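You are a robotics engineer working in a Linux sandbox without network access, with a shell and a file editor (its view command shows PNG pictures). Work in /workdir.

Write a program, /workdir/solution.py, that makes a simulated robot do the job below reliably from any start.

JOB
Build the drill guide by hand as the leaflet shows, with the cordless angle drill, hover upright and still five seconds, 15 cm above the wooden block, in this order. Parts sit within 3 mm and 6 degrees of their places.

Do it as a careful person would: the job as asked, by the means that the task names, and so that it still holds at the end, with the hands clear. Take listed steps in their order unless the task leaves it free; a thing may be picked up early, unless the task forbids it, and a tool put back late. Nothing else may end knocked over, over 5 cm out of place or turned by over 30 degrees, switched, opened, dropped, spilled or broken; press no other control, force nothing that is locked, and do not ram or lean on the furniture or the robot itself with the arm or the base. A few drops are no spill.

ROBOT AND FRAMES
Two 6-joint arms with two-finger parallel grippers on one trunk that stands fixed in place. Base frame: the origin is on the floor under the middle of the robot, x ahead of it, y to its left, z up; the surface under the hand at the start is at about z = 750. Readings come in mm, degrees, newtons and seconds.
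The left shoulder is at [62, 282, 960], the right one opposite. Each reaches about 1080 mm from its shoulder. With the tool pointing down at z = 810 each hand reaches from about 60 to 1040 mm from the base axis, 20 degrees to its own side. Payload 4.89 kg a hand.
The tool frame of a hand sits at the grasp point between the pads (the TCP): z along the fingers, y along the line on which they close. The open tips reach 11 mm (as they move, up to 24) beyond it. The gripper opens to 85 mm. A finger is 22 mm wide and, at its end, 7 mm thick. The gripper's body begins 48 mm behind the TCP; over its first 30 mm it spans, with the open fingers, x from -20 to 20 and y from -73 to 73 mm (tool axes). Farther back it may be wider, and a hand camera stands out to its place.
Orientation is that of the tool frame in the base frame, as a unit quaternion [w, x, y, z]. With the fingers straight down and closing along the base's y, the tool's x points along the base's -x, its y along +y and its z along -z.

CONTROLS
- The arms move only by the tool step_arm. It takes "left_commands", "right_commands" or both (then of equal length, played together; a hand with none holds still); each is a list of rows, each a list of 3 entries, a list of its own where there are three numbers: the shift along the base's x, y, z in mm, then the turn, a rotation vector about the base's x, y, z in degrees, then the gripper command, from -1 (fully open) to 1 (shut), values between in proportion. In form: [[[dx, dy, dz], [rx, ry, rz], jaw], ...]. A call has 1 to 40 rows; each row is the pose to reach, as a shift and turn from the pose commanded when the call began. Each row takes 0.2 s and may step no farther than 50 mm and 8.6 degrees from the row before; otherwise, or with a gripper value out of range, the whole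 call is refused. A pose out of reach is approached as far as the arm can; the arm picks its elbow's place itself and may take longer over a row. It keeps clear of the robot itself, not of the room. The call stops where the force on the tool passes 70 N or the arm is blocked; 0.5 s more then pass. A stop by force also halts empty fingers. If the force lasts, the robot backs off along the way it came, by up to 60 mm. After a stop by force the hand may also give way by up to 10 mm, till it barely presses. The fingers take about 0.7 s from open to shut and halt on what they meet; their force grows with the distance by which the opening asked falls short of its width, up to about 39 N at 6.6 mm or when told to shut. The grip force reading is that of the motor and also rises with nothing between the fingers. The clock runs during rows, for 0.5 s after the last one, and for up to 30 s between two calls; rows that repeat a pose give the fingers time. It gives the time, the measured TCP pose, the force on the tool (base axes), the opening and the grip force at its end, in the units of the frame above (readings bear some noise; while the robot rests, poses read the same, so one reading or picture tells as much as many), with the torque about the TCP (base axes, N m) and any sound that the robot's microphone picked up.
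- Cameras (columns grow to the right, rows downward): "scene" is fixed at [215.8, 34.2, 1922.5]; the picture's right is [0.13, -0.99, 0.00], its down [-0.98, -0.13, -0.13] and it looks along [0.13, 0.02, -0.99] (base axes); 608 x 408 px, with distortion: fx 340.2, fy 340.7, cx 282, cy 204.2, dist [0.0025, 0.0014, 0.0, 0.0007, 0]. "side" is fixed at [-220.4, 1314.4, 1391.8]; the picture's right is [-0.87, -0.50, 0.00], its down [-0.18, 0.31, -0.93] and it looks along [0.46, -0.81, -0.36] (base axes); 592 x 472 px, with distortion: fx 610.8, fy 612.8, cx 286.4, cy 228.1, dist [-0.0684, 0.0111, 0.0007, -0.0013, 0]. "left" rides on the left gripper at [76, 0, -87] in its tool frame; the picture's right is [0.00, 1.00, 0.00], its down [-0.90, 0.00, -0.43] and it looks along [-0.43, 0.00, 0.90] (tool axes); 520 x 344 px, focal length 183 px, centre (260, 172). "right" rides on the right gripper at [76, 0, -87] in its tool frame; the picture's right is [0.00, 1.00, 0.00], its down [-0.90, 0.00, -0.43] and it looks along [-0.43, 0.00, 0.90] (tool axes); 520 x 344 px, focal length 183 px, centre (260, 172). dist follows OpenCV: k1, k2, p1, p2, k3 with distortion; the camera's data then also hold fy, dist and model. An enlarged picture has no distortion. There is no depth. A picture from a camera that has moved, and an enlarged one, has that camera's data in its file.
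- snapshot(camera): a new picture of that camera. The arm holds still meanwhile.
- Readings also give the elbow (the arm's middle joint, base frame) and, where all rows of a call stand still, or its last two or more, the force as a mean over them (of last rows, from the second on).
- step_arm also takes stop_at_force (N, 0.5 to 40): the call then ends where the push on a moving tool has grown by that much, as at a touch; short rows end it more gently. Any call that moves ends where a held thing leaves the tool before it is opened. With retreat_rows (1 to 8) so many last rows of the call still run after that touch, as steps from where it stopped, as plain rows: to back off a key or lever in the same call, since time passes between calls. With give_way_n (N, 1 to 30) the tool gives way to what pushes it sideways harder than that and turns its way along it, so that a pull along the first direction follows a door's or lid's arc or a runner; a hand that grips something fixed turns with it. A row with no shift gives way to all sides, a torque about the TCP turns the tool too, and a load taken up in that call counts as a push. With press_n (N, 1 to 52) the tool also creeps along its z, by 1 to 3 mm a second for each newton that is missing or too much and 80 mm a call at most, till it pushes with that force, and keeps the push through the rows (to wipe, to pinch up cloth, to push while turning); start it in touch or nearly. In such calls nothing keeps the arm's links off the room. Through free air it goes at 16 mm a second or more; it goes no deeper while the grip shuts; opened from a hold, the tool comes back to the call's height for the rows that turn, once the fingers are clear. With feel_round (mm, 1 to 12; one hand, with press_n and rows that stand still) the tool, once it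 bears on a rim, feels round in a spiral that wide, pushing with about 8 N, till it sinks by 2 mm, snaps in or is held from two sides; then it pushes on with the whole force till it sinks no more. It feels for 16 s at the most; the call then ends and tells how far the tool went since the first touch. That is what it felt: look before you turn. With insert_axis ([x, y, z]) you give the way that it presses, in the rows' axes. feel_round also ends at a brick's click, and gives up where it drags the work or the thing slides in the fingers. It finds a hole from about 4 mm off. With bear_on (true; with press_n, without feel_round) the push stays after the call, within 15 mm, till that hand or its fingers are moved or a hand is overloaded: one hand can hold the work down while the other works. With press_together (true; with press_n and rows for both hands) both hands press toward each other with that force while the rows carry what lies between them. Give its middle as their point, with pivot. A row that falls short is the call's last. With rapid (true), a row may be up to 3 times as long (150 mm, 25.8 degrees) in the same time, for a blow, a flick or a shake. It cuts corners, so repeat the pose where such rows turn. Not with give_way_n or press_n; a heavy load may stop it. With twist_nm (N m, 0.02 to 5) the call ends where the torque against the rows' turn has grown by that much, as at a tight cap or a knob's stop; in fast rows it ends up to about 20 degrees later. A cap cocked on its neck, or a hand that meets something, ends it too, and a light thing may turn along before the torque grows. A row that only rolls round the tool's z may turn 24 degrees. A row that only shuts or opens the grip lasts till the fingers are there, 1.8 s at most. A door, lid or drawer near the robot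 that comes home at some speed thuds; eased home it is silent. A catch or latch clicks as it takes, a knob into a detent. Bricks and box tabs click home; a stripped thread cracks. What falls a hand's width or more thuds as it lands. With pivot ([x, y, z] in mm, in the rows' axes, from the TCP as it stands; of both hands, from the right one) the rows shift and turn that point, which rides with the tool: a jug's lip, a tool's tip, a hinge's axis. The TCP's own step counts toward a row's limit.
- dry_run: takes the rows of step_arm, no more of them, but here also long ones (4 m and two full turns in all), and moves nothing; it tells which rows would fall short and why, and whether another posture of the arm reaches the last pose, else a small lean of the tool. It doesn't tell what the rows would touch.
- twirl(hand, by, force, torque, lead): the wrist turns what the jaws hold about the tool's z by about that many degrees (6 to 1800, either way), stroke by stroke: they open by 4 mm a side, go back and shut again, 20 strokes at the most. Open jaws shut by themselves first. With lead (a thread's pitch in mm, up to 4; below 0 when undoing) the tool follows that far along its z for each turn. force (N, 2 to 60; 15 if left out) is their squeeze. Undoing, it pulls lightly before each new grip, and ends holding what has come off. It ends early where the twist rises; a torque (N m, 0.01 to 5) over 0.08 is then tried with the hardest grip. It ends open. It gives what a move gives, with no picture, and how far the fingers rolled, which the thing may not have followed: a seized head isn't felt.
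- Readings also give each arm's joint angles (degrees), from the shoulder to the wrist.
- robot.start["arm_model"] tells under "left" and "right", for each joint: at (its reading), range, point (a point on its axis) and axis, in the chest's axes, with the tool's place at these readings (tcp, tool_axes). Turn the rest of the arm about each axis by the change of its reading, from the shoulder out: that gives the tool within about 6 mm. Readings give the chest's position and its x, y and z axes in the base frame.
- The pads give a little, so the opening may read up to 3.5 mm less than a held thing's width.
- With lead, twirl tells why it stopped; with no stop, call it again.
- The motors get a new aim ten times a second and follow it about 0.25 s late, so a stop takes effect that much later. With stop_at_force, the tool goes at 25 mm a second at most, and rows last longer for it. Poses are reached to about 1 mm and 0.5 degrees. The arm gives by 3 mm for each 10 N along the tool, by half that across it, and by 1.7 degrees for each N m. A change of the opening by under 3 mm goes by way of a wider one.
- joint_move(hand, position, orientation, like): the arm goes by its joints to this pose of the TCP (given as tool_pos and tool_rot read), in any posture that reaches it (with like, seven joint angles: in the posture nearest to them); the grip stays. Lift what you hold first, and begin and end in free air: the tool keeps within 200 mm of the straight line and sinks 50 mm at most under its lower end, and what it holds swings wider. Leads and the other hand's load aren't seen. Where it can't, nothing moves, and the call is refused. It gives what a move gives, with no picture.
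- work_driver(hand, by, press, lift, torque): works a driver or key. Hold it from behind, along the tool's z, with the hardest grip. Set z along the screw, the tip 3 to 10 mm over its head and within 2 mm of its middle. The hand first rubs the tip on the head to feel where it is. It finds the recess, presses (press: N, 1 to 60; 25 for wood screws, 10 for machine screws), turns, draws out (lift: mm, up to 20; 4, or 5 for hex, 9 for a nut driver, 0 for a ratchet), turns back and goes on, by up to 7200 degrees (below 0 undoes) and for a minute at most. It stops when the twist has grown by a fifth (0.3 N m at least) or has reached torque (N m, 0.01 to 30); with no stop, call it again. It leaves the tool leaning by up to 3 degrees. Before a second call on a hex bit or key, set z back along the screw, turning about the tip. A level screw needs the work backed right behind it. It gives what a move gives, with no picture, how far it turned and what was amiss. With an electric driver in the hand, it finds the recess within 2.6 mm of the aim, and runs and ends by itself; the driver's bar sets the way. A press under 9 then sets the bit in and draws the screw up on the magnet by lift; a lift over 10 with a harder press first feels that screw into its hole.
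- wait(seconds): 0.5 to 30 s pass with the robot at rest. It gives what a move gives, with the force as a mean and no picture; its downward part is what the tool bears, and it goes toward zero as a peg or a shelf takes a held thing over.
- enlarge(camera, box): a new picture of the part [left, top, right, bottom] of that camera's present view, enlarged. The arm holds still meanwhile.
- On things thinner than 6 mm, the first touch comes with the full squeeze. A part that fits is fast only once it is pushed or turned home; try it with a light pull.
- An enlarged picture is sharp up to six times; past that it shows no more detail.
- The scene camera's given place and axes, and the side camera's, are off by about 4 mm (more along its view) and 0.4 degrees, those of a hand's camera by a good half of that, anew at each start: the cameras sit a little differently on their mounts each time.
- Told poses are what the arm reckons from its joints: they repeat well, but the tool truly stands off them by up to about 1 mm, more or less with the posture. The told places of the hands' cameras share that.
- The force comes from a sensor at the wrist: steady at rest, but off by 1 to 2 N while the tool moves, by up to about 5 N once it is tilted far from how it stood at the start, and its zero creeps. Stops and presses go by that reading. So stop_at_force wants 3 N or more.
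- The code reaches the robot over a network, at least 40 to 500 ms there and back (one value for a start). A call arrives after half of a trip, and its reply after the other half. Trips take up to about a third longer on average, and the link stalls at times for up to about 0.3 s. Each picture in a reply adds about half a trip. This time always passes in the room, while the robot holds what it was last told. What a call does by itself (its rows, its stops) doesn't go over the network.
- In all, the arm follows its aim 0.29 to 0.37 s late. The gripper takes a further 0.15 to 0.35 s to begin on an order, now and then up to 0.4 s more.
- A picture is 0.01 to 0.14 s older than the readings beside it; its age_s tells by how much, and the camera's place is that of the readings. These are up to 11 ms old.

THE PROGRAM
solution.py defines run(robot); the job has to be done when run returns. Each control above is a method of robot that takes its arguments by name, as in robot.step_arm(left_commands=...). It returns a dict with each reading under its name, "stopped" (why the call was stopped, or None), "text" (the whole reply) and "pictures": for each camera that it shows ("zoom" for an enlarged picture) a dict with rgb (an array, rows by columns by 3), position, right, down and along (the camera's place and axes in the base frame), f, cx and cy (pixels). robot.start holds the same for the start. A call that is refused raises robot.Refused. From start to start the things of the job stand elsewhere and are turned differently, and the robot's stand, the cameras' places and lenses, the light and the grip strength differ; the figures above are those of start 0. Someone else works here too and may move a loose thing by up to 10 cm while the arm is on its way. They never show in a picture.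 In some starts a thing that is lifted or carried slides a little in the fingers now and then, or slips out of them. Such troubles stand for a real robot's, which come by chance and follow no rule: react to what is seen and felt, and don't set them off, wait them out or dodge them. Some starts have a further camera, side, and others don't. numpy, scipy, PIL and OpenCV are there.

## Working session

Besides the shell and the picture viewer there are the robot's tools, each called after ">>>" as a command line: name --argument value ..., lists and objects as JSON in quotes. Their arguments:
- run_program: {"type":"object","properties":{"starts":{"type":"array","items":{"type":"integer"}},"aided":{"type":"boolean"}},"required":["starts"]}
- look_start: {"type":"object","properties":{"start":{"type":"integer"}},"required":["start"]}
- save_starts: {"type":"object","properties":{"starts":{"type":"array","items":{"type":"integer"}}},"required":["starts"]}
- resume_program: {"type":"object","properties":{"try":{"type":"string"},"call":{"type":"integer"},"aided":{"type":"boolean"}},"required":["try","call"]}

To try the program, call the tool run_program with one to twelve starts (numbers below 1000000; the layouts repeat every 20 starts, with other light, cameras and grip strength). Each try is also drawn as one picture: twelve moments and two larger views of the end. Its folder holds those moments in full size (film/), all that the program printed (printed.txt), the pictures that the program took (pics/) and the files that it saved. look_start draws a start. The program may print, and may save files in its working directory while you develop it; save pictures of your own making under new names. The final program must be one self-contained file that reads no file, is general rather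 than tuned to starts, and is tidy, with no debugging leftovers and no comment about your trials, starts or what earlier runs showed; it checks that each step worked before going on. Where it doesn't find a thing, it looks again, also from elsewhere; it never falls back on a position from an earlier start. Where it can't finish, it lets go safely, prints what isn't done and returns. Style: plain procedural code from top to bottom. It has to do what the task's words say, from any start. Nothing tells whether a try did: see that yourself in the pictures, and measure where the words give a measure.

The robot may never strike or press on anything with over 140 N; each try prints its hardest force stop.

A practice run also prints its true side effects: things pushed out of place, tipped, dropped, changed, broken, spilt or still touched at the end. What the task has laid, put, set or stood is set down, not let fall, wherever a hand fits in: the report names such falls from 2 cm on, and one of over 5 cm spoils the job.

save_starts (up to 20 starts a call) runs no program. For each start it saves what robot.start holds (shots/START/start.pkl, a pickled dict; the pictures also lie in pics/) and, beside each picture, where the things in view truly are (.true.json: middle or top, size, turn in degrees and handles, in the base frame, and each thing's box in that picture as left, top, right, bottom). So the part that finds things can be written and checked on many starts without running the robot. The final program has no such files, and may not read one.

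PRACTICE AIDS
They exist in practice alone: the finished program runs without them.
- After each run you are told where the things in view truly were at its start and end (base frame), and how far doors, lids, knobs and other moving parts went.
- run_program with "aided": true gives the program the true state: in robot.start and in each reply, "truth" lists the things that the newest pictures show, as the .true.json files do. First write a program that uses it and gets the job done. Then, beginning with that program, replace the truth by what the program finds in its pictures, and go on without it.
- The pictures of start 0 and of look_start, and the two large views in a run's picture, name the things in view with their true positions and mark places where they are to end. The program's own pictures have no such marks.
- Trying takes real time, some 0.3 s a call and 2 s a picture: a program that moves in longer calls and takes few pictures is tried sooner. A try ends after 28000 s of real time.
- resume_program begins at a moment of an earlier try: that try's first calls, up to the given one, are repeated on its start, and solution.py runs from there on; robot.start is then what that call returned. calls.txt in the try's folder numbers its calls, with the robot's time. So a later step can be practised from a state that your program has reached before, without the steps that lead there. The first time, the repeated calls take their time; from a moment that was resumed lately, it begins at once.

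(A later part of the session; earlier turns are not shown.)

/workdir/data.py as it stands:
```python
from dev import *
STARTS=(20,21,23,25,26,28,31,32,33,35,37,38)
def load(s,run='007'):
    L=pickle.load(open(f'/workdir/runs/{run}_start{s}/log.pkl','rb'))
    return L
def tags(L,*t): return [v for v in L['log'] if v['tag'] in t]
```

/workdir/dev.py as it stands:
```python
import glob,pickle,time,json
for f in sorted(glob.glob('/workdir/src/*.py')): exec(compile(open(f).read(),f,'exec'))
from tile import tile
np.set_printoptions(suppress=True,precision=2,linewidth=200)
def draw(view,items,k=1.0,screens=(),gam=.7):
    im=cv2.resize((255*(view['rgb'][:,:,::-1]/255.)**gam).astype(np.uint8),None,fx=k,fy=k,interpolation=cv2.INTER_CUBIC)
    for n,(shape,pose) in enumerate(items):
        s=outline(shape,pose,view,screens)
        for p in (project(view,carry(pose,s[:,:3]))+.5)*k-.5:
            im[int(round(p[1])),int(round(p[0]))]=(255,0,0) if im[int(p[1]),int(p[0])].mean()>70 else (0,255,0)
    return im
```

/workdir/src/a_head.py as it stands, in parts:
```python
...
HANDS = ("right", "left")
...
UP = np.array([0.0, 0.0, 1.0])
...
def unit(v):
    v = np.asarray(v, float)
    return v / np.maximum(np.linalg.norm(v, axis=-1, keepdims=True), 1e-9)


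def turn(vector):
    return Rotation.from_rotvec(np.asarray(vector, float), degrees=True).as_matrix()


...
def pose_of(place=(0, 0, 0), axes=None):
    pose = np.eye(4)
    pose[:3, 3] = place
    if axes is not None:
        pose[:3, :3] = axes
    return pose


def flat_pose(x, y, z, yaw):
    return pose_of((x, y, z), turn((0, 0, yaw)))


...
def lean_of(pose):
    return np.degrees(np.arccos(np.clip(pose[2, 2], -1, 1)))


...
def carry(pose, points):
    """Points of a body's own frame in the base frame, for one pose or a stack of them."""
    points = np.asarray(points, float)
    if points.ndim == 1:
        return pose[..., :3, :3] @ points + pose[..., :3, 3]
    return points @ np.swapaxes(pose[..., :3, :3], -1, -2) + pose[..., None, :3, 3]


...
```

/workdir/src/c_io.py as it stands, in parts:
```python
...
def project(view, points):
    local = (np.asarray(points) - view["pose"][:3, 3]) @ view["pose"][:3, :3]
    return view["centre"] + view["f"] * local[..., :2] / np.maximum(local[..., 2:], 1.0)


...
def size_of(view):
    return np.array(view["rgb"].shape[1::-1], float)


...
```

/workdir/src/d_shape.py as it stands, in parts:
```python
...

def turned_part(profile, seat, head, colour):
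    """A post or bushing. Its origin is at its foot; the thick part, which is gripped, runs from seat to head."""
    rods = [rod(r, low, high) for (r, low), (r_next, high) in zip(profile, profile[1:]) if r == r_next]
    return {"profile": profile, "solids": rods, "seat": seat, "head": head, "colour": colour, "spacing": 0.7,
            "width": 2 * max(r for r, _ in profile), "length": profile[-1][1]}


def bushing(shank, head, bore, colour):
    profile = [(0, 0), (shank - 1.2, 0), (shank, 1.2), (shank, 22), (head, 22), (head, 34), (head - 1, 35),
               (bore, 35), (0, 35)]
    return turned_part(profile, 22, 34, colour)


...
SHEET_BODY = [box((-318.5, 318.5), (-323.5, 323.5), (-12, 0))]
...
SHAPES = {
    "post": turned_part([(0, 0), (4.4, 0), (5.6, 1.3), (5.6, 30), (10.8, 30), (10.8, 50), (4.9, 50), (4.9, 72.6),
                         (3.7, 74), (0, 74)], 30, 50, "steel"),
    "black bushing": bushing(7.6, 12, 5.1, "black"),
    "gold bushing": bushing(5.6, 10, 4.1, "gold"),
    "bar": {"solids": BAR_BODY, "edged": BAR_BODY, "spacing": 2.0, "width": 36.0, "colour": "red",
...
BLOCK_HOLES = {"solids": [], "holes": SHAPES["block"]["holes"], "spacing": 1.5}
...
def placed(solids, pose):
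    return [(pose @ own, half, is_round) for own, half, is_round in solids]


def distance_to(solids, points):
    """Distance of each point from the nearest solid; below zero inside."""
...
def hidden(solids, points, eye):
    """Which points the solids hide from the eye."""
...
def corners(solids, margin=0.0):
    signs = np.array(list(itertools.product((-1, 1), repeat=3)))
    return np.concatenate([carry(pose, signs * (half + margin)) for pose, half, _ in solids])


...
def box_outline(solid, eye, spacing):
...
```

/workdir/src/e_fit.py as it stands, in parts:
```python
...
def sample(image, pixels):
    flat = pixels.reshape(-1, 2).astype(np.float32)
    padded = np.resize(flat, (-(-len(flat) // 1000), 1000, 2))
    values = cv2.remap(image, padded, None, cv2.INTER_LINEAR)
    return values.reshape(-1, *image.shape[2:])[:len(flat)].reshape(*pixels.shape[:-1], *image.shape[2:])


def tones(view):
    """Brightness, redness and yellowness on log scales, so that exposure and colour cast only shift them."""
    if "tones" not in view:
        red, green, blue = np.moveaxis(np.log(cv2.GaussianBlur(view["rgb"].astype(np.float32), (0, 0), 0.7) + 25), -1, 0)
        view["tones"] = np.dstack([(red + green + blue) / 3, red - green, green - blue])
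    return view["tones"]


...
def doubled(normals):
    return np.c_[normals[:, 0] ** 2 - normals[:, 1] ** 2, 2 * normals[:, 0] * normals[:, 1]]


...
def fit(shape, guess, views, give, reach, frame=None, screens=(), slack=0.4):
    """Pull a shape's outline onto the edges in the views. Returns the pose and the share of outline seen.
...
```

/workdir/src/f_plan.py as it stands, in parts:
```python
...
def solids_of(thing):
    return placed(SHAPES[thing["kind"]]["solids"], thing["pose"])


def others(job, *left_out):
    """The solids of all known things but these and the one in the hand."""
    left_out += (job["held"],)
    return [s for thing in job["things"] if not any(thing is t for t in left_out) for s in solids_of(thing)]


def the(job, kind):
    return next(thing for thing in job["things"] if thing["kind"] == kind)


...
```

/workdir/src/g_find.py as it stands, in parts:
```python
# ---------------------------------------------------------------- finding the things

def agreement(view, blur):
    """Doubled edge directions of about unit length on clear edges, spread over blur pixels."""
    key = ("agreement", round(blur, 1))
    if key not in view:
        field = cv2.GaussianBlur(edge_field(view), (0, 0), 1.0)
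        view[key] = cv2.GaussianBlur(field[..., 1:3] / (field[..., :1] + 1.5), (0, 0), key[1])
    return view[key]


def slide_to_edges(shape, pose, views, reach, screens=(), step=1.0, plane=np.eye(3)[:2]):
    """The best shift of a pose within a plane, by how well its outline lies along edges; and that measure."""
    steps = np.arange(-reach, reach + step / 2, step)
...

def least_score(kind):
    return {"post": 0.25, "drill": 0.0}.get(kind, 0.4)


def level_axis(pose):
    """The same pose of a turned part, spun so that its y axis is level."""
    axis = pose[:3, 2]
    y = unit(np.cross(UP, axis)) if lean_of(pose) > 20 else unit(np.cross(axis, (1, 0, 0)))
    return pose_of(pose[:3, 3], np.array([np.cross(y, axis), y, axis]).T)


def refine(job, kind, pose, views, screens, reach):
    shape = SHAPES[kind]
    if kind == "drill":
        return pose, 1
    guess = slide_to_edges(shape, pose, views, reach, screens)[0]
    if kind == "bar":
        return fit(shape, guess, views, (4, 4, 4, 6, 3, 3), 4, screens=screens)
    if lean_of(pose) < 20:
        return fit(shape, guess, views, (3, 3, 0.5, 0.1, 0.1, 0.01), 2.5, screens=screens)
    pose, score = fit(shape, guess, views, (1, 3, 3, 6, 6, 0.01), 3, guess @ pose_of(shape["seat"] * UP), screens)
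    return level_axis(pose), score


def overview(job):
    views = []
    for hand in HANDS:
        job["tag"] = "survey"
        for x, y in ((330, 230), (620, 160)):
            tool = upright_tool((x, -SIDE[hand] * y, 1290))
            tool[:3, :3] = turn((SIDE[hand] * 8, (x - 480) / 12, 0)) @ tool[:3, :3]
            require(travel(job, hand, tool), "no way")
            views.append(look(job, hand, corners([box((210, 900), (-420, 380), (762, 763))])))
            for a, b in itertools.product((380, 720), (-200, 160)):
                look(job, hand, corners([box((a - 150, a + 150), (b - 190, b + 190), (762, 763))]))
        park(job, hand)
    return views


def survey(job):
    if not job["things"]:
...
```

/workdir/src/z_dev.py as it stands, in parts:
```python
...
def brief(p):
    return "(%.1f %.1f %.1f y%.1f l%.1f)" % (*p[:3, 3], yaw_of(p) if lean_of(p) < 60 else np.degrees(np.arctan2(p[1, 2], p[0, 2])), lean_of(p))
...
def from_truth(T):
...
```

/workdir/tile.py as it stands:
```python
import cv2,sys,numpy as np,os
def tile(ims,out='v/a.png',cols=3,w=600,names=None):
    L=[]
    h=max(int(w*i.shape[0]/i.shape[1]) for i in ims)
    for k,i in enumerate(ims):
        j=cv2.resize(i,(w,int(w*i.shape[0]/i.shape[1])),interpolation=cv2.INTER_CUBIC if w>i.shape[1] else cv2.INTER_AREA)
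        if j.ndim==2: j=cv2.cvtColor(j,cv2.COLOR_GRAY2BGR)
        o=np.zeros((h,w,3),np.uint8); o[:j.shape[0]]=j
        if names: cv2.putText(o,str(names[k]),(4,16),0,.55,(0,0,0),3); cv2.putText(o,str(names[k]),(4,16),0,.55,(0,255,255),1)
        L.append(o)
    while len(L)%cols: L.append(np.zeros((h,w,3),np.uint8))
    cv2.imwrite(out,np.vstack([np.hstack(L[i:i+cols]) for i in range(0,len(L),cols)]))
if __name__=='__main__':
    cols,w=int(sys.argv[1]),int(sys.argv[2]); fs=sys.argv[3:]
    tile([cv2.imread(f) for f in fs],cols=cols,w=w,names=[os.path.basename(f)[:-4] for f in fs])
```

View /workdir/v/a.png

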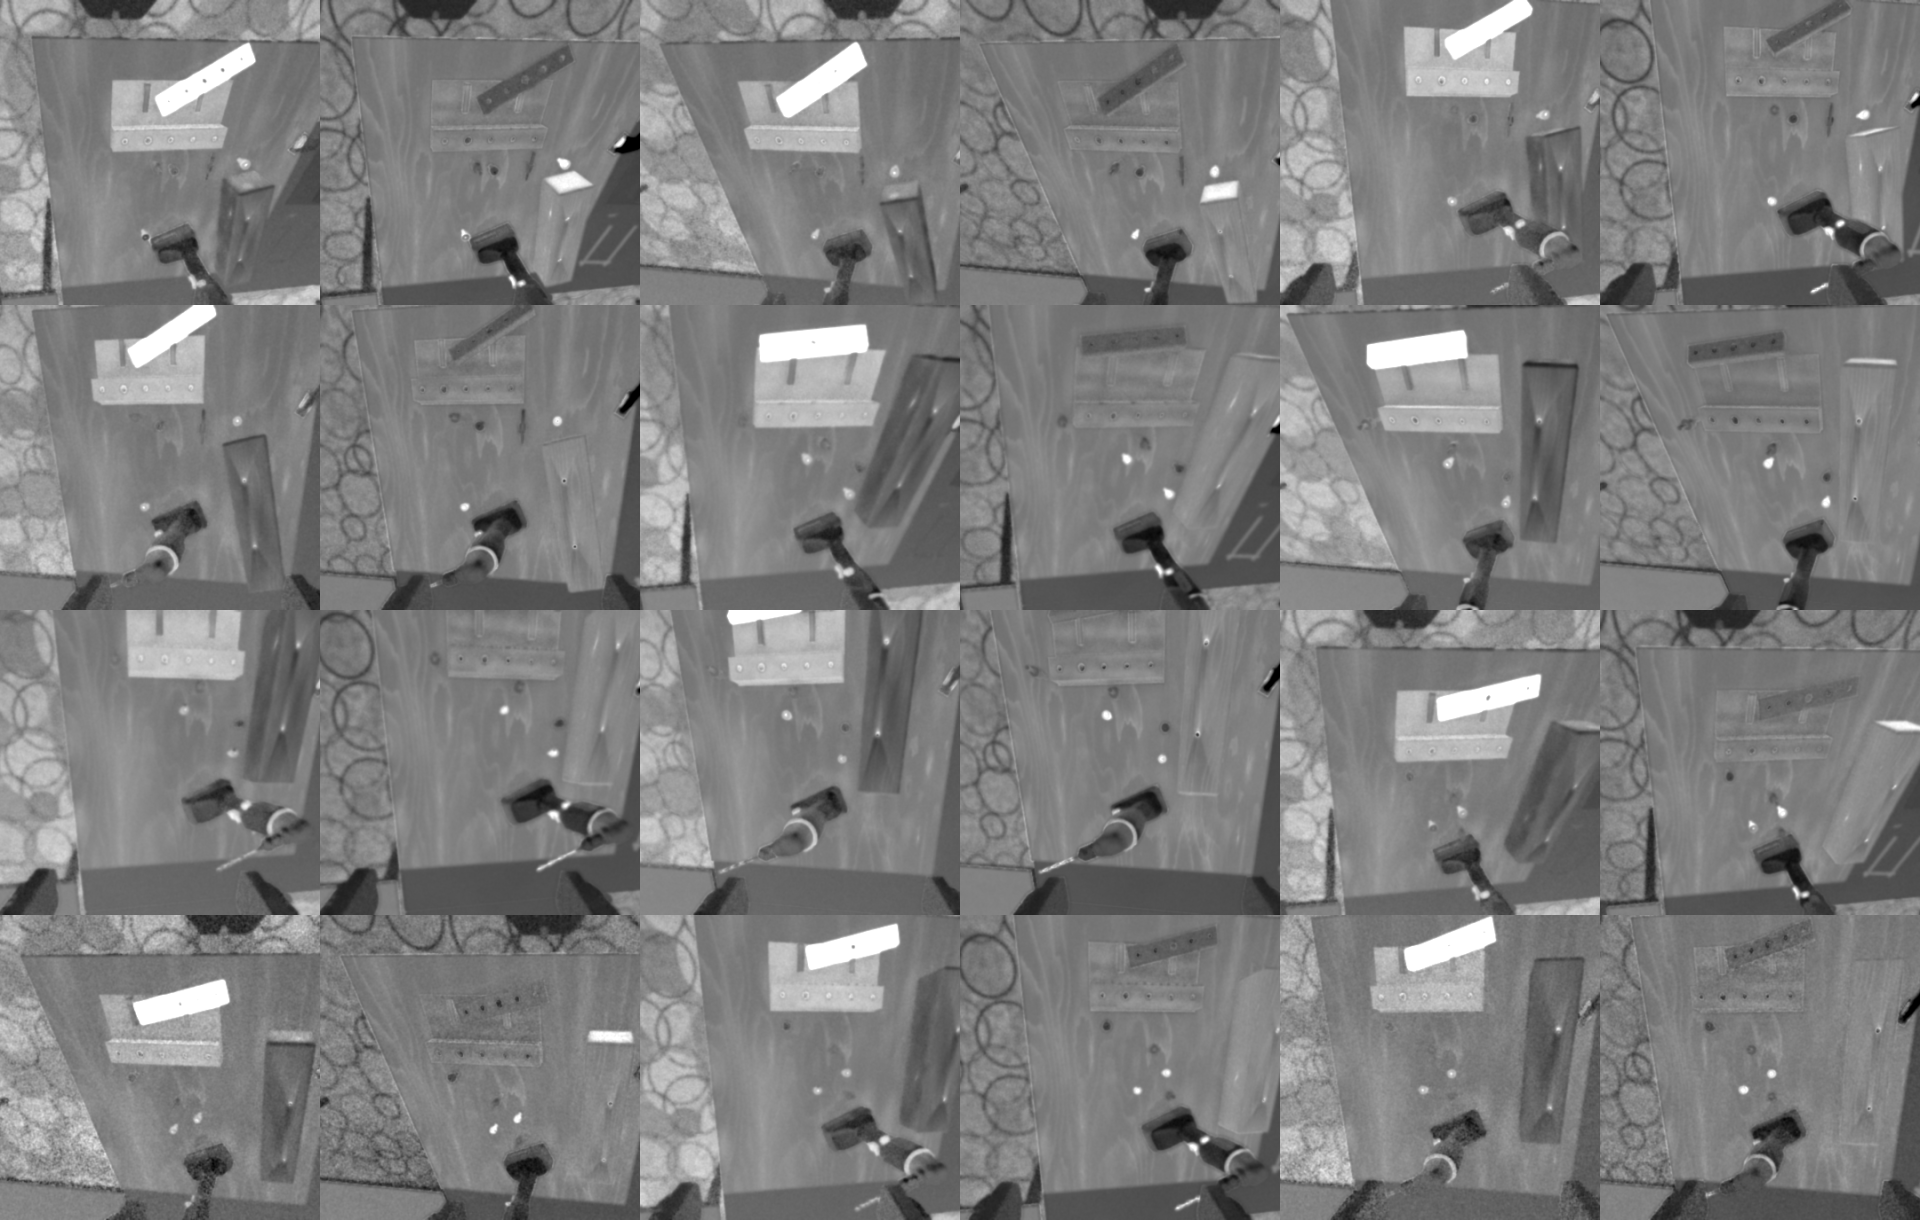

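```bash
cd /workdir && python3 - <<'E'
s=open('src/g_find.py').read()
head=s[:s.index('def least_score')]
head=head.replace('''finding the things

''','''finding the things

CELL = 2.5
GROUND = np.dstack([*np.mgrid[100:1200:CELL, -700:700:CELL], np.zeros((440, 560))])  # a grid over the arms' reach
COLOURS = {  # lowest and highest brightness, redness and yellowness, as against the plywood's
    "red": ((-5, 0.3, -1), (5, 5, 1)),
    "gold": ((-1.4, -0.08, 0.12), (5, 0.5, 5)),
    "black": ((-5, -0.35, -0.55), (-0.4, 0.12, -0.05)),
    "steel": ((-0.8, -0.25, -0.35), (5, 0.1, -0.03)),
}


''',1)
s=head+'''def least_score(kind):
    return {"post": 0.25, "drill": 0.3, "board": 0.25}.get(kind, 0.4)


def level_axis(pose):
    """The same pose of a lying part, spun so that its y axis is level."""
    y = unit(np.cross(UP, pose[:3, 2]))
    return pose_of(pose[:3, 3], np.array([np.cross(y, pose[:3, 2]), y, pose[:3, 2]]).T)


def is_lying(pose):
    return 45 < lean_of(pose) < 135


def refine(kind, guess, views, screens, slack):
    """Fit a loose thing, leaving it the freedom that it has where it rests."""
    shape = SHAPES[kind]
    if kind == "bar":
        return fit(shape, guess, views, (4, 4, 4, 8, 4, 3), 4 + slack, None, screens, slack)
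    if "profile" not in shape:
        return fit(shape, guess, views, (4, 4, 0.1, 0.01, 0.01, 3), 3 + slack, None, screens, slack)
    if not is_lying(guess):
        return fit(shape, guess, views, (3, 3, 0.5, 0.1, 0.1, 0.01), 2 + slack, None, screens, slack)
    shoulder = guess @ pose_of(shape["seat"] * UP)
    pose, score = fit(shape, guess, views, (1, 3, 3, 6, 6, 0.01), 2.5 + slack, shoulder, screens, slack)
    return level_axis(pose), score


def best_fit(kind, guesses, views, screens, reach, slack):
    """Slide each guess onto the edges, refine the likeliest ones, and return the best pose with its score."""
    slid = [slide_to_edges(SHAPES[kind], guess, views, reach, screens, reach / 8) for guess in guesses]
    slid.sort(key=lambda result: -result[1])
    fits = [refine(kind, pose, views, screens, slack) for pose, _ in slid[:3]]
    return max(fits, key=lambda result: result[1])


def seen_at(view, image, points):
    """What an image of a view shows at these points; not a number outside the picture."""
    pixels = project(view, points)
    inside = ((pixels > 0) & (pixels < size_of(view) - 1)).all(-1, keepdims=True)
    return np.where(inside, sample(image, pixels), np.nan)


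def level_edges(views, height):
    """The doubled edge directions on which the views agree, on the ground grid at this height."""
    field = np.zeros((*GROUND.shape[:2], 2), np.float32)
    for view in views:
        dx, dy = np.gradient(seen_at(view, tones(view), GROUND + height * UP) * (1, 2, 2), axis=(0, 1))
        power = (dx * dx + dy * dy).sum(-1, keepdims=True) + 0.025 ** 2
        field += np.nan_to_num(np.dstack([(dx * dx - dy * dy).sum(-1), (2 * dx * dy).sum(-1)]) / power)
    return field - cv2.GaussianBlur(field, (0, 0), 5)


def match_top_face(shape, views, height):
    """The level pose at this height at which the top face of a box best matches the edges in the views."""
    face = shape["edged"][0]
    middle = carry(face[0], face[1] * UP)
    samples = np.concatenate(box_outline(face, middle + 1000 * UP, CELL)) - np.r_[middle, 0, 0, 0]
    half = int(np.linalg.norm(face[1][:2]) / CELL) + 2
    field = cv2.GaussianBlur(level_edges(views, height + middle[2]), (0, 0), 0.5 + half / 100)
    matches = []
    for yaw in range(0, 180, 2):
        spin, kernel = turn((0, 0, yaw)).T, np.zeros((2 * half + 1, 2 * half + 1, 2), np.float32)
        cells = np.round(samples[:, :3] @ spin / CELL).astype(int) + half
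        np.add.at(kernel, (cells[:, 0], cells[:, 1]), -doubled(samples[:, 3:] @ spin))
        merit = sum(cv2.filter2D(field[..., i], -1, kernel[..., i], borderType=cv2.BORDER_CONSTANT) for i in (0, 1))
        matches.append((merit.max(), *GROUND.reshape(-1, 3)[merit.argmax(), :2], height + middle[2], yaw))
    return [flat_pose(*max(matches)[1:]) @ flat_pose(0, 0, 0, flip) @ pose_of(-middle) for flip in (0, 180)]


def resting_places(job, sheet):
    """The ground grid, lifted onto the sheet, the board and the block; and which of its cells are over the sheet."""
    places = GROUND + job["sheet"] * UP
    for solid in solids_of(the(job, "board")) + solids_of(the(job, "block")):
        top = corners([solid])[:, 2].max()
        places[distance_to([solid], GROUND + (top - 1) * UP) < 0, 2] = top
    return places, distance_to(placed(SHEET_BODY, sheet), GROUND + (sheet[2, 3] - 6) * UP) < -5


def coloured_spots(views, places, on_sheet, colour, heights, size, screens):
    """Where the views agree on a patch of this colour and size, best first: its resting place and its direction."""
    low, high = COLOURS[colour]
    merit = np.zeros(on_sheet.shape)
    for height in heights:
        points = places[on_sheet] + height * UP
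        shades = np.array([seen_at(view, tones(view), points) for view in views])
        shades -= np.nanmedian(shades, axis=1, keepdims=True)
        likeness = np.clip(np.minimum(shades - low, high - shades) / (0.25, 0.1, 0.07), 0, 1).prod(-1)
        likely = np.flatnonzero((likeness > 0.2).any(0))
        for view, row in zip(views, likeness):
            row[likely[hidden(screens + view["screens"], points[likely], view["pose"][:3, 3])]] = np.nan
        layer = np.zeros(on_sheet.shape)
        layer[on_sheet] = (np.nansum(likeness, axis=0) / (np.isfinite(likeness).sum(0) + 0.7)) ** 2
        merit = np.maximum(merit, ndimage.gaussian_filter(layer, size / CELL / 4))
    spots = []
    while len(spots) < 5 and merit.max() > 0.04:
        peak = np.unravel_index(merit.argmax(), merit.shape)
        labels = ndimage.label(merit > 0.6 * merit[peak])[0]
        patch = places[labels == labels[peak]]
        (xx, xy), (_, yy) = np.cov(patch[:, :2].T, ddof=0)
        spots.append((places[peak], patch.mean(0), np.degrees(np.arctan2(2 * xy, xx - yy)) / 2))
        print("    spot", colour, places[peak], merit[peak].round(2)) if "VERB" in globals() else 0  #DEV
        merit[np.linalg.norm(GROUND - GROUND[peak], axis=-1) < size] = 0
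    return spots


def stances(shape, place):
    """The ways in which a turned part can rest with its thick part over this place."""
    thick = pose_of(-(shape["seat"] + shape["head"]) / 2 * UP)
    lying = [pose_of(place + (shape["width"] / 2 + 0.5) * UP, turn((0, 0, yaw)) @ turn((0, shape["lies at"], 0))) @ thick
             for yaw in range(0, 360, 15)]
    return [pose_of(place), pose_of(place + shape["length"] * UP, turn((0, 180, 0)))] + lying


def grown(solids, margin):
    return [(pose, half + margin, is_round) for pose, half, is_round in solids]


'''
open('src/g_find.py','w').write(s)
s=open('src/d_shape.py').read()
s=s.replace('def turned_part(profile, seat, head, colour):','def turned_part(profile, seat, head, lies_at, colour):')
s=s.replace('''"head": head, "colour": colour, "spacing": 0.7,
            "width"''','''"head": head, "lies at": lies_at, "colour": colour,
            "spacing": 0.7, "width"''')
s=s.replace('22, 34, colour)','22, 34, 80, colour)').replace('30, 50, "steel")','30, 50, 90, "steel")')
open('src/d_shape.py','w').write(s)
E
cat > t8.py <<'E'
from data import *
import dev,sys
for s in [int(a) for a in sys.argv[1:]] or STARTS:
    L=load(s); V=tags(L,'wide'); T=from_truth(L['first_truth']); t0=time.time()
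    job={'sheet':762.,'things':[]}
    def add(kind,p,sc):
        job['things'].append({'kind':kind,'pose':p})
        c=carry(p,UP*SHAPES[kind].get('length',0)/2)
        tt=[t for t in T if t['kind']==kind]
        ref=lambda t: np.array(t['t']['centre']) if 'length' in SHAPES[kind] else t['pose'][:3,3]
        t=min(tt,key=lambda t:np.linalg.norm(ref(t)-c)) if tt else None
        print(s,'%4.1f'%(time.time()-t0),kind,brief(p),round(sc,2),*((c-ref(t),t['t']['yaw'],t['t']['tilt']) if t else ()))
    sheet=match_top_face(SHAPES['sheet'],V,762)[0]
    add('board',*best_fit('board',match_top_face(SHAPES['board'],V,762),V,[],8,2.5))
    R=[fit(BLOCK_HOLES,slide_to_edges(BLOCK_HOLES,p,V,8)[0],V,(4,4,.1,.01,.01,3),4,slack=2.5) for p in match_top_face(SHAPES['block'],V,851)]
    add('block',*max(R,key=lambda r:r[1])); print('      other flip',min(r[1] for r in R).round(2))
    pl,on=resting_places(job,sheet)
    _,mid,yaw=coloured_spots(V,pl,on,'black',(45,),70,[])[0]
    add('drill',*best_fit('drill',[flat_pose(*mid[:2],762,y) for y in range(0,360,8)],V,[],32,2.5))
    _,mid,yaw=coloured_spots(V,pl,on,'red',(15,),30,[])[0]
    add('bar',*best_fit('bar',[flat_pose(*mid[:2],762+z,yaw)@pose_of(axes=turn((0,p,0))@turn((r,0,0))) for z in (8,15,23) for p in (-7,0,7) for r in (-38,-20,0,20,38)],V,[],16,2.5))
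    job['held']=None; big=others(job)
    for kind,n in (('black bushing',1),('gold bushing',2),('post',2)):
        sh=SHAPES[kind]; 
        sp=coloured_spots(V,pl,on,sh['colour'],(sh['width']/2,(sh['seat']+sh['head'])/2),sh['width'],grown(others(job),3))
        for i,(p,_,_) in enumerate(sp[:n+1]):
            Z=[]
            for h in HANDS:
                c=[v for v in tags(L,'tile') if v['hand']==h]
                Z.append(min(c,key=lambda v:(np.abs(project(v,p+30*UP)-size_of(v)/2)-size_of(v)/2).max()))
            r=best_fit(kind,stances(sh,p),Z,others(job),10,2.5)
            if i<n: add(kind,*r)
            else: print('      extra',kind,brief(r[0]),r[1].round(2))
E
(python3 t8.py 20 21 23 25 26 28 > v/o1.txt &  python3 t8.py 31 32 33 35 37 38 > v/o2.txt; wait); cat v/o1.txt v/o2.txt
```

```text
20  4.4 board (381.1 -59.8 762.0 y-90.2 l0.0) 0.4
20  5.6 block (575.3 218.4 851.0 y-0.3 l0.0) 0.34 [ 0.96 -0.58  0.01] 90.0 0
      other flip 0.06
20  6.4 drill (728.0 7.3 762.0 y-64.6 l0.0) 0.5 [-1.08 -2.41  0.01] -65.0 0
20  7.1 bar (323.8 -183.2 781.9 y62.5 l4.9) 0.65 [ 0.79 -0.24  2.87] 63.0 6
20  7.6 black bushing (425.0 90.3 762.0 y0.0 l0.0) 0.35 [3.04 2.31 0.52] 149.0 0
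      extra black bushing (456.7 260.9 771.8 y60.8 l85.8) 0.55
20  8.1 gold bushing (477.8 56.1 762.0 y-0.0 l0.0) 0.34 [2.83 1.12 0.53] -26.0 0
20  8.4 gold bushing (468.6 -140.9 761.9 y0.0 l0.0) 0.33 [3.64 4.13 0.43] -77.0 0
      extra gold bushing (478.1 59.3 762.0 y0.0 l0.0) 0.31
20  9.3 post (927.3 10.8 772.9 y179.4 l89.3) 0.09 [279.34 -50.8  -25.59] -45.0 0
20  9.5 post (848.9 -224.5 773.1 y-17.7 l89.5) 0.06 [ 376.18 -135.77    0.36] 77.0 90
      extra post (856.7 42.3 773.6 y14.8 l90.5) 0.07
21  3.8 board (384.4 -9.1 762.0 y-90.2 l0.0) 0.5 [-0.58  0.95  0.01] -90.0 0
21  5.1 block (574.6 270.1 851.0 y0.1 l0.0) 0.4 [ 0.26  1.14 -0.01] 90.0 0
      other flip 0.07
21  5.9 drill (730.8 61.2 762.0 y-64.7 l0.0) 0.49 [1.77 1.47 0.  ] -65.0 0
21  6.6 bar (318.4 108.2 776.1 y77.7 l26.7) 0.65 [-0.57  0.16 -0.87] -102.0 28
21  7.1 black bushing (434.4 328.1 769.8 y49.4 l80.1) 0.34 [-75.33 276.2   -6.23] -179.0 0
      extra black bushing (521.1 65.8 762.0 y-0.0 l0.0) 0.62
21  7.7 gold bushing (596.3 178.1 762.0 y0.0 l0.0) 0.45 [0.3  3.11 0.51] 91.0 0
21  8.0 gold bushing (475.3 -103.3 761.9 y0.0 l0.0) 0.57 [1.27 0.68 0.4 ] 36.0 0
      extra gold bushing (595.2 172.6 762.0 y0.0 l0.0) 0.3
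21  8.9 post (860.1 59.4 773.3 y32.6 l90.0) 0.19 [219.21 -95.62 -25.68] 5.0 0
21  9.2 post (845.3 100.0 773.7 y12.9 l90.7) 0.06 [209.39 -66.74 -25.73] 5.0 0
      extra post (850.2 -202.0 774.8 y-16.3 l92.7) 0.07
23  4.2 board (379.7 -211.5 762.0 y-90.0 l0.0) 0.41
23  5.5 block (572.1 68.7 851.0 y-0.1 l0.0) 0.3 [-2.2  -0.32  0.  ] 90.0 0
      other flip 0.08
23  6.4 drill (726.9 -140.3 762.0 y-65.1 l0.0) 0.44 [-2.15 -0.04  0.  ] -65.0 0
23  7.1 bar (298.4 -133.7 774.0 y-83.6 l5.6) 0.66 [-3.56 -1.66  1.05] -84.0 7
23  7.6 black bushing (457.3 -263.7 762.0 y-0.0 l0.0) 0.47 [-2.7  -1.72  0.53] 46.0 0
      extra black bushing (446.0 134.5 771.0 y-27.4 l83.1) 0.23
23  8.3 gold bushing (641.0 -163.0 762.0 y0.0 l0.0) 0.53 [-2.   -1.    0.49] -71.0 0
23  8.6 gold bushing (634.1 -98.9 762.0 y-0.0 l0.0) 0.51 [-1.91 -0.95  0.47] 106.0 0
      extra gold bushing (661.6 -198.4 765.7 y124.6 l74.8) 0.21
23  9.5 post (856.1 52.9 772.6 y44.8 l88.7) 0.04 [310.32  99.94 -25.57] -52.0 0
23  9.8 post (851.5 136.0 771.8 y-27.6 l87.4) 0.06 [312.31 139.91 -25.51] -52.0 0
      extra post (856.3 116.7 773.1 y29.4 l89.6) 0.04
25  4.2 board (508.4 39.4 762.0 y-135.2 l0.0) 0.52 [-4.59  0.44  0.01] -135.0 0
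25  5.5 block (842.4 99.9 851.0 y-45.2 l0.0) 0.28 [-1.31 -1.89 -0.  ] 45.0 0
      other flip 0.02
25  6.4 drill (804.0 -157.7 762.0 y-107.7 l0.0) 0.48 [-1.16 -2.32  0.02] -110.0 0
25  7.1 bar (372.4 21.1 778.1 y37.9 l26.0) 0.65 [-1.63 -0.85  2.07] -142.0 27
25  7.7 black bushing (720.0 82.9 762.0 y0.0 l0.0) 0.67 [-0.95 -2.11  0.54] -109.0 0
      extra black bushing (785.1 244.9 762.0 y0.0 l0.0) 0.22
25  8.3 gold bushing (737.5 -64.1 762.0 y-0.0 l0.0) 0.52 [-1.46 -2.11  0.49] 90.0 0
25  8.6 gold bushing (711.1 -12.7 762.0 y-0.0 l0.0) 0.39 [ 0.13 -3.71  0.54] 172.0 0
      extra gold bushing (734.6 -64.7 762.0 y-0.0 l0.0) 0.4
25  9.5 post (841.0 -285.9 773.1 y-40.0 l89.3) 0.32 [ 241.32 -240.65  -25.51] 177.0 0
25  9.9 post (816.7 -379.5 772.9 y46.7 l89.0) 0.25 [ 214.09 -283.57  -25.47] 177.0 0
      extra post (791.2 -382.7 777.1 y36.0 l97.8) 0.15
26  4.3 board (382.5 -13.9 762.0 y-90.2 l0.0) 0.49 [-2.45 -3.9   0.01] -90.0 0
26  5.6 block (685.4 225.8 851.0 y-166.8 l0.0) 0.34 [-0.24 -5.38 -0.01] -77.0 0
      other flip 0.04
26  6.4 drill (731.1 59.1 762.0 y-62.1 l0.0) 0.48 [ 2.02 -0.65  0.01] -65.0 0
26  7.1 bar (318.3 40.3 779.4 y-62.5 l26.7) 0.67 [-1.69 -3.69 -1.62] 118.0 28
26  7.7 black bushing (498.8 12.2 762.0 y-0.0 l0.0) 0.62 [-1.18 -3.76  0.51] -80.0 0
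      extra black bushing (447.5 370.5 772.5 y-133.8 l88.4) 0.34
26  8.3 gold bushing (489.5 188.1 761.9 y0.0 l0.0) 0.67 [-0.54 -3.92  0.38] -165.0 0
26  8.6 gold bushing (690.3 -34.9 761.9 y0.0 l0.0) 0.58 [-0.67 -3.91  0.4 ] 15.0 0
      extra gold bushing (434.6 322.4 770.5 y38.6 l86.8) 0.26
26  9.5 post (856.8 52.2 774.0 y48.6 l91.2) 0.32 [380.25 -34.08   0.17] 90.0 90
26  9.7 post (929.8 114.2 773.5 y-165.3 l90.5) 0.09 [393.02  -9.14   0.23] 90.0 90
      extra post (847.3 -138.7 773.6 y-1.9 l90.5) 0.07
28  3.8 board (334.1 -160.3 762.0 y-90.1 l0.0) 0.5 [-0.89 -0.32  0.01] -90.0 0
28  5.0 block (525.2 118.5 851.0 y0.0 l0.0) 0.38 [ 0.88 -0.5  -0.01] 90.0 0
      other flip 0.08
28  5.9 drill (679.1 -91.5 762.0 y-64.4 l0.0) 0.56 [ 0.02 -1.2  -0.02] -65.0 0
28  6.5 bar (266.5 -275.2 775.8 y-76.0 l8.3) 0.72 [ 0.54 -0.23  0.82] 104.0 8
28  7.0 black bushing (420.1 -176.5 762.0 y0.0 l0.0) 0.58 [ 0.07 -0.5   0.5 ] -155.0 0
      extra black bushing (426.8 198.7 771.1 y-118.2 l84.0) 0.45
28  7.6 gold bushing (501.5 -263.3 761.9 y0.0 l0.0) 0.55 [ 0.51 -0.3   0.37] 140.0 0
28  7.9 gold bushing (622.9 -211.2 761.9 y0.0 l0.0) 0.64 [-0.09 -0.25  0.42] -102.0 0
      extra gold bushing (502.7 -247.9 797.0 y-9.4 l180.0) 0.15
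28  8.9 post (874.1 185.2 775.3 y178.5 l93.5) 0.2 [300.22 210.14 -25.97] 63.0 0
28  9.2 post (839.5 -33.1 773.1 y-90.3 l89.4) 0.18 [302.35 -46.08 -25.56] 63.0 0
      extra post (837.5 8.6 773.2 y89.4 l89.6) 0.21
31  4.8 board (333.4 -209.8 762.0 y-90.0 l0.0) 0.43
31  6.0 block (525.7 69.1 851.0 y0.2 l0.0) 0.36 [ 1.42  0.1  -0.01] 90.0 0
      other flip 0.08
31  6.9 drill (681.8 -137.9 762.0 y-64.7 l0.0) 0.42 [2.78 1.39 0.03] -65.0 0
31  7.6 bar (290.4 -188.8 783.6 y-70.7 l0.5) 0.71 [ 1.36 -0.81 -1.44] 109.0 0
31  8.1 black bushing (423.1 132.9 797.0 y-85.6 l180.0) 0.2 [-148.9   196.85    0.5 ] 126.0 0
      extra black bushing (379.0 129.8 769.3 y43.9 l79.1) 0.29
31  8.8 gold bushing (516.2 -227.1 762.0 y-0.0 l0.0) 0.62 [ 1.21 -0.13  0.46] -59.0 0
31  9.0 gold bushing (400.1 -349.2 767.6 y-73.8 l79.3) 0.32 [-1.11 -0.75 -0.13] -18.0 79
      extra gold bushing (372.6 -359.8 768.7 y9.0 l83.7) 0.2
31 10.0 post (813.8 144.6 773.1 y-0.7 l89.2) 0.18 [324.79 260.14 -25.39] 55.0 0
31 10.4 post (852.6 98.5 836.0 y-1.0 l180.0) 0.2 [326.57 214.54   0.02] 55.0 0
      extra post (840.8 124.5 773.4 y-89.1 l89.8) 0.22
32  4.1 board (381.6 -56.8 762.0 y-90.3 l0.0) 0.51
32  5.4 block (574.8 222.0 851.0 y-0.3 l0.0) 0.36 [0.46 2.97 0.01] 90.0 0
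      other flip 0.08
32  6.2 drill (727.3 11.4 762.0 y-64.3 l0.0) 0.5 [-1.79  0.71  0.01] -65.0 0
32  7.0 bar (332.9 -169.3 780.4 y76.0 l6.6) 0.62 [-2.12  2.69  1.36] 76.0 6
32  7.5 black bushing (436.8 271.0 772.1 y53.5 l86.7) 0.47 [-58.76 516.05  -5.85] -32.0 0
      extra black bushing (503.9 -228.8 762.1 y0.0 l0.0) 0.66
32  8.2 gold bushing (644.1 -130.1 762.0 y0.0 l0.0) 0.65 [-0.86  1.87  0.46] -57.0 0
32  8.5 gold bushing (687.5 -87.4 762.0 y0.0 l0.0) 0.53 [-0.49  1.6   0.45] 176.0 0Traceback (most recent call last):
  File "/workdir/t8.py", line 33, in <module>
    else: print('      extra',kind,brief(r[0]),r[1].round(2))
                                               ^^^^^^^^^^
AttributeError: 'float' object has no attribute 'round'
```

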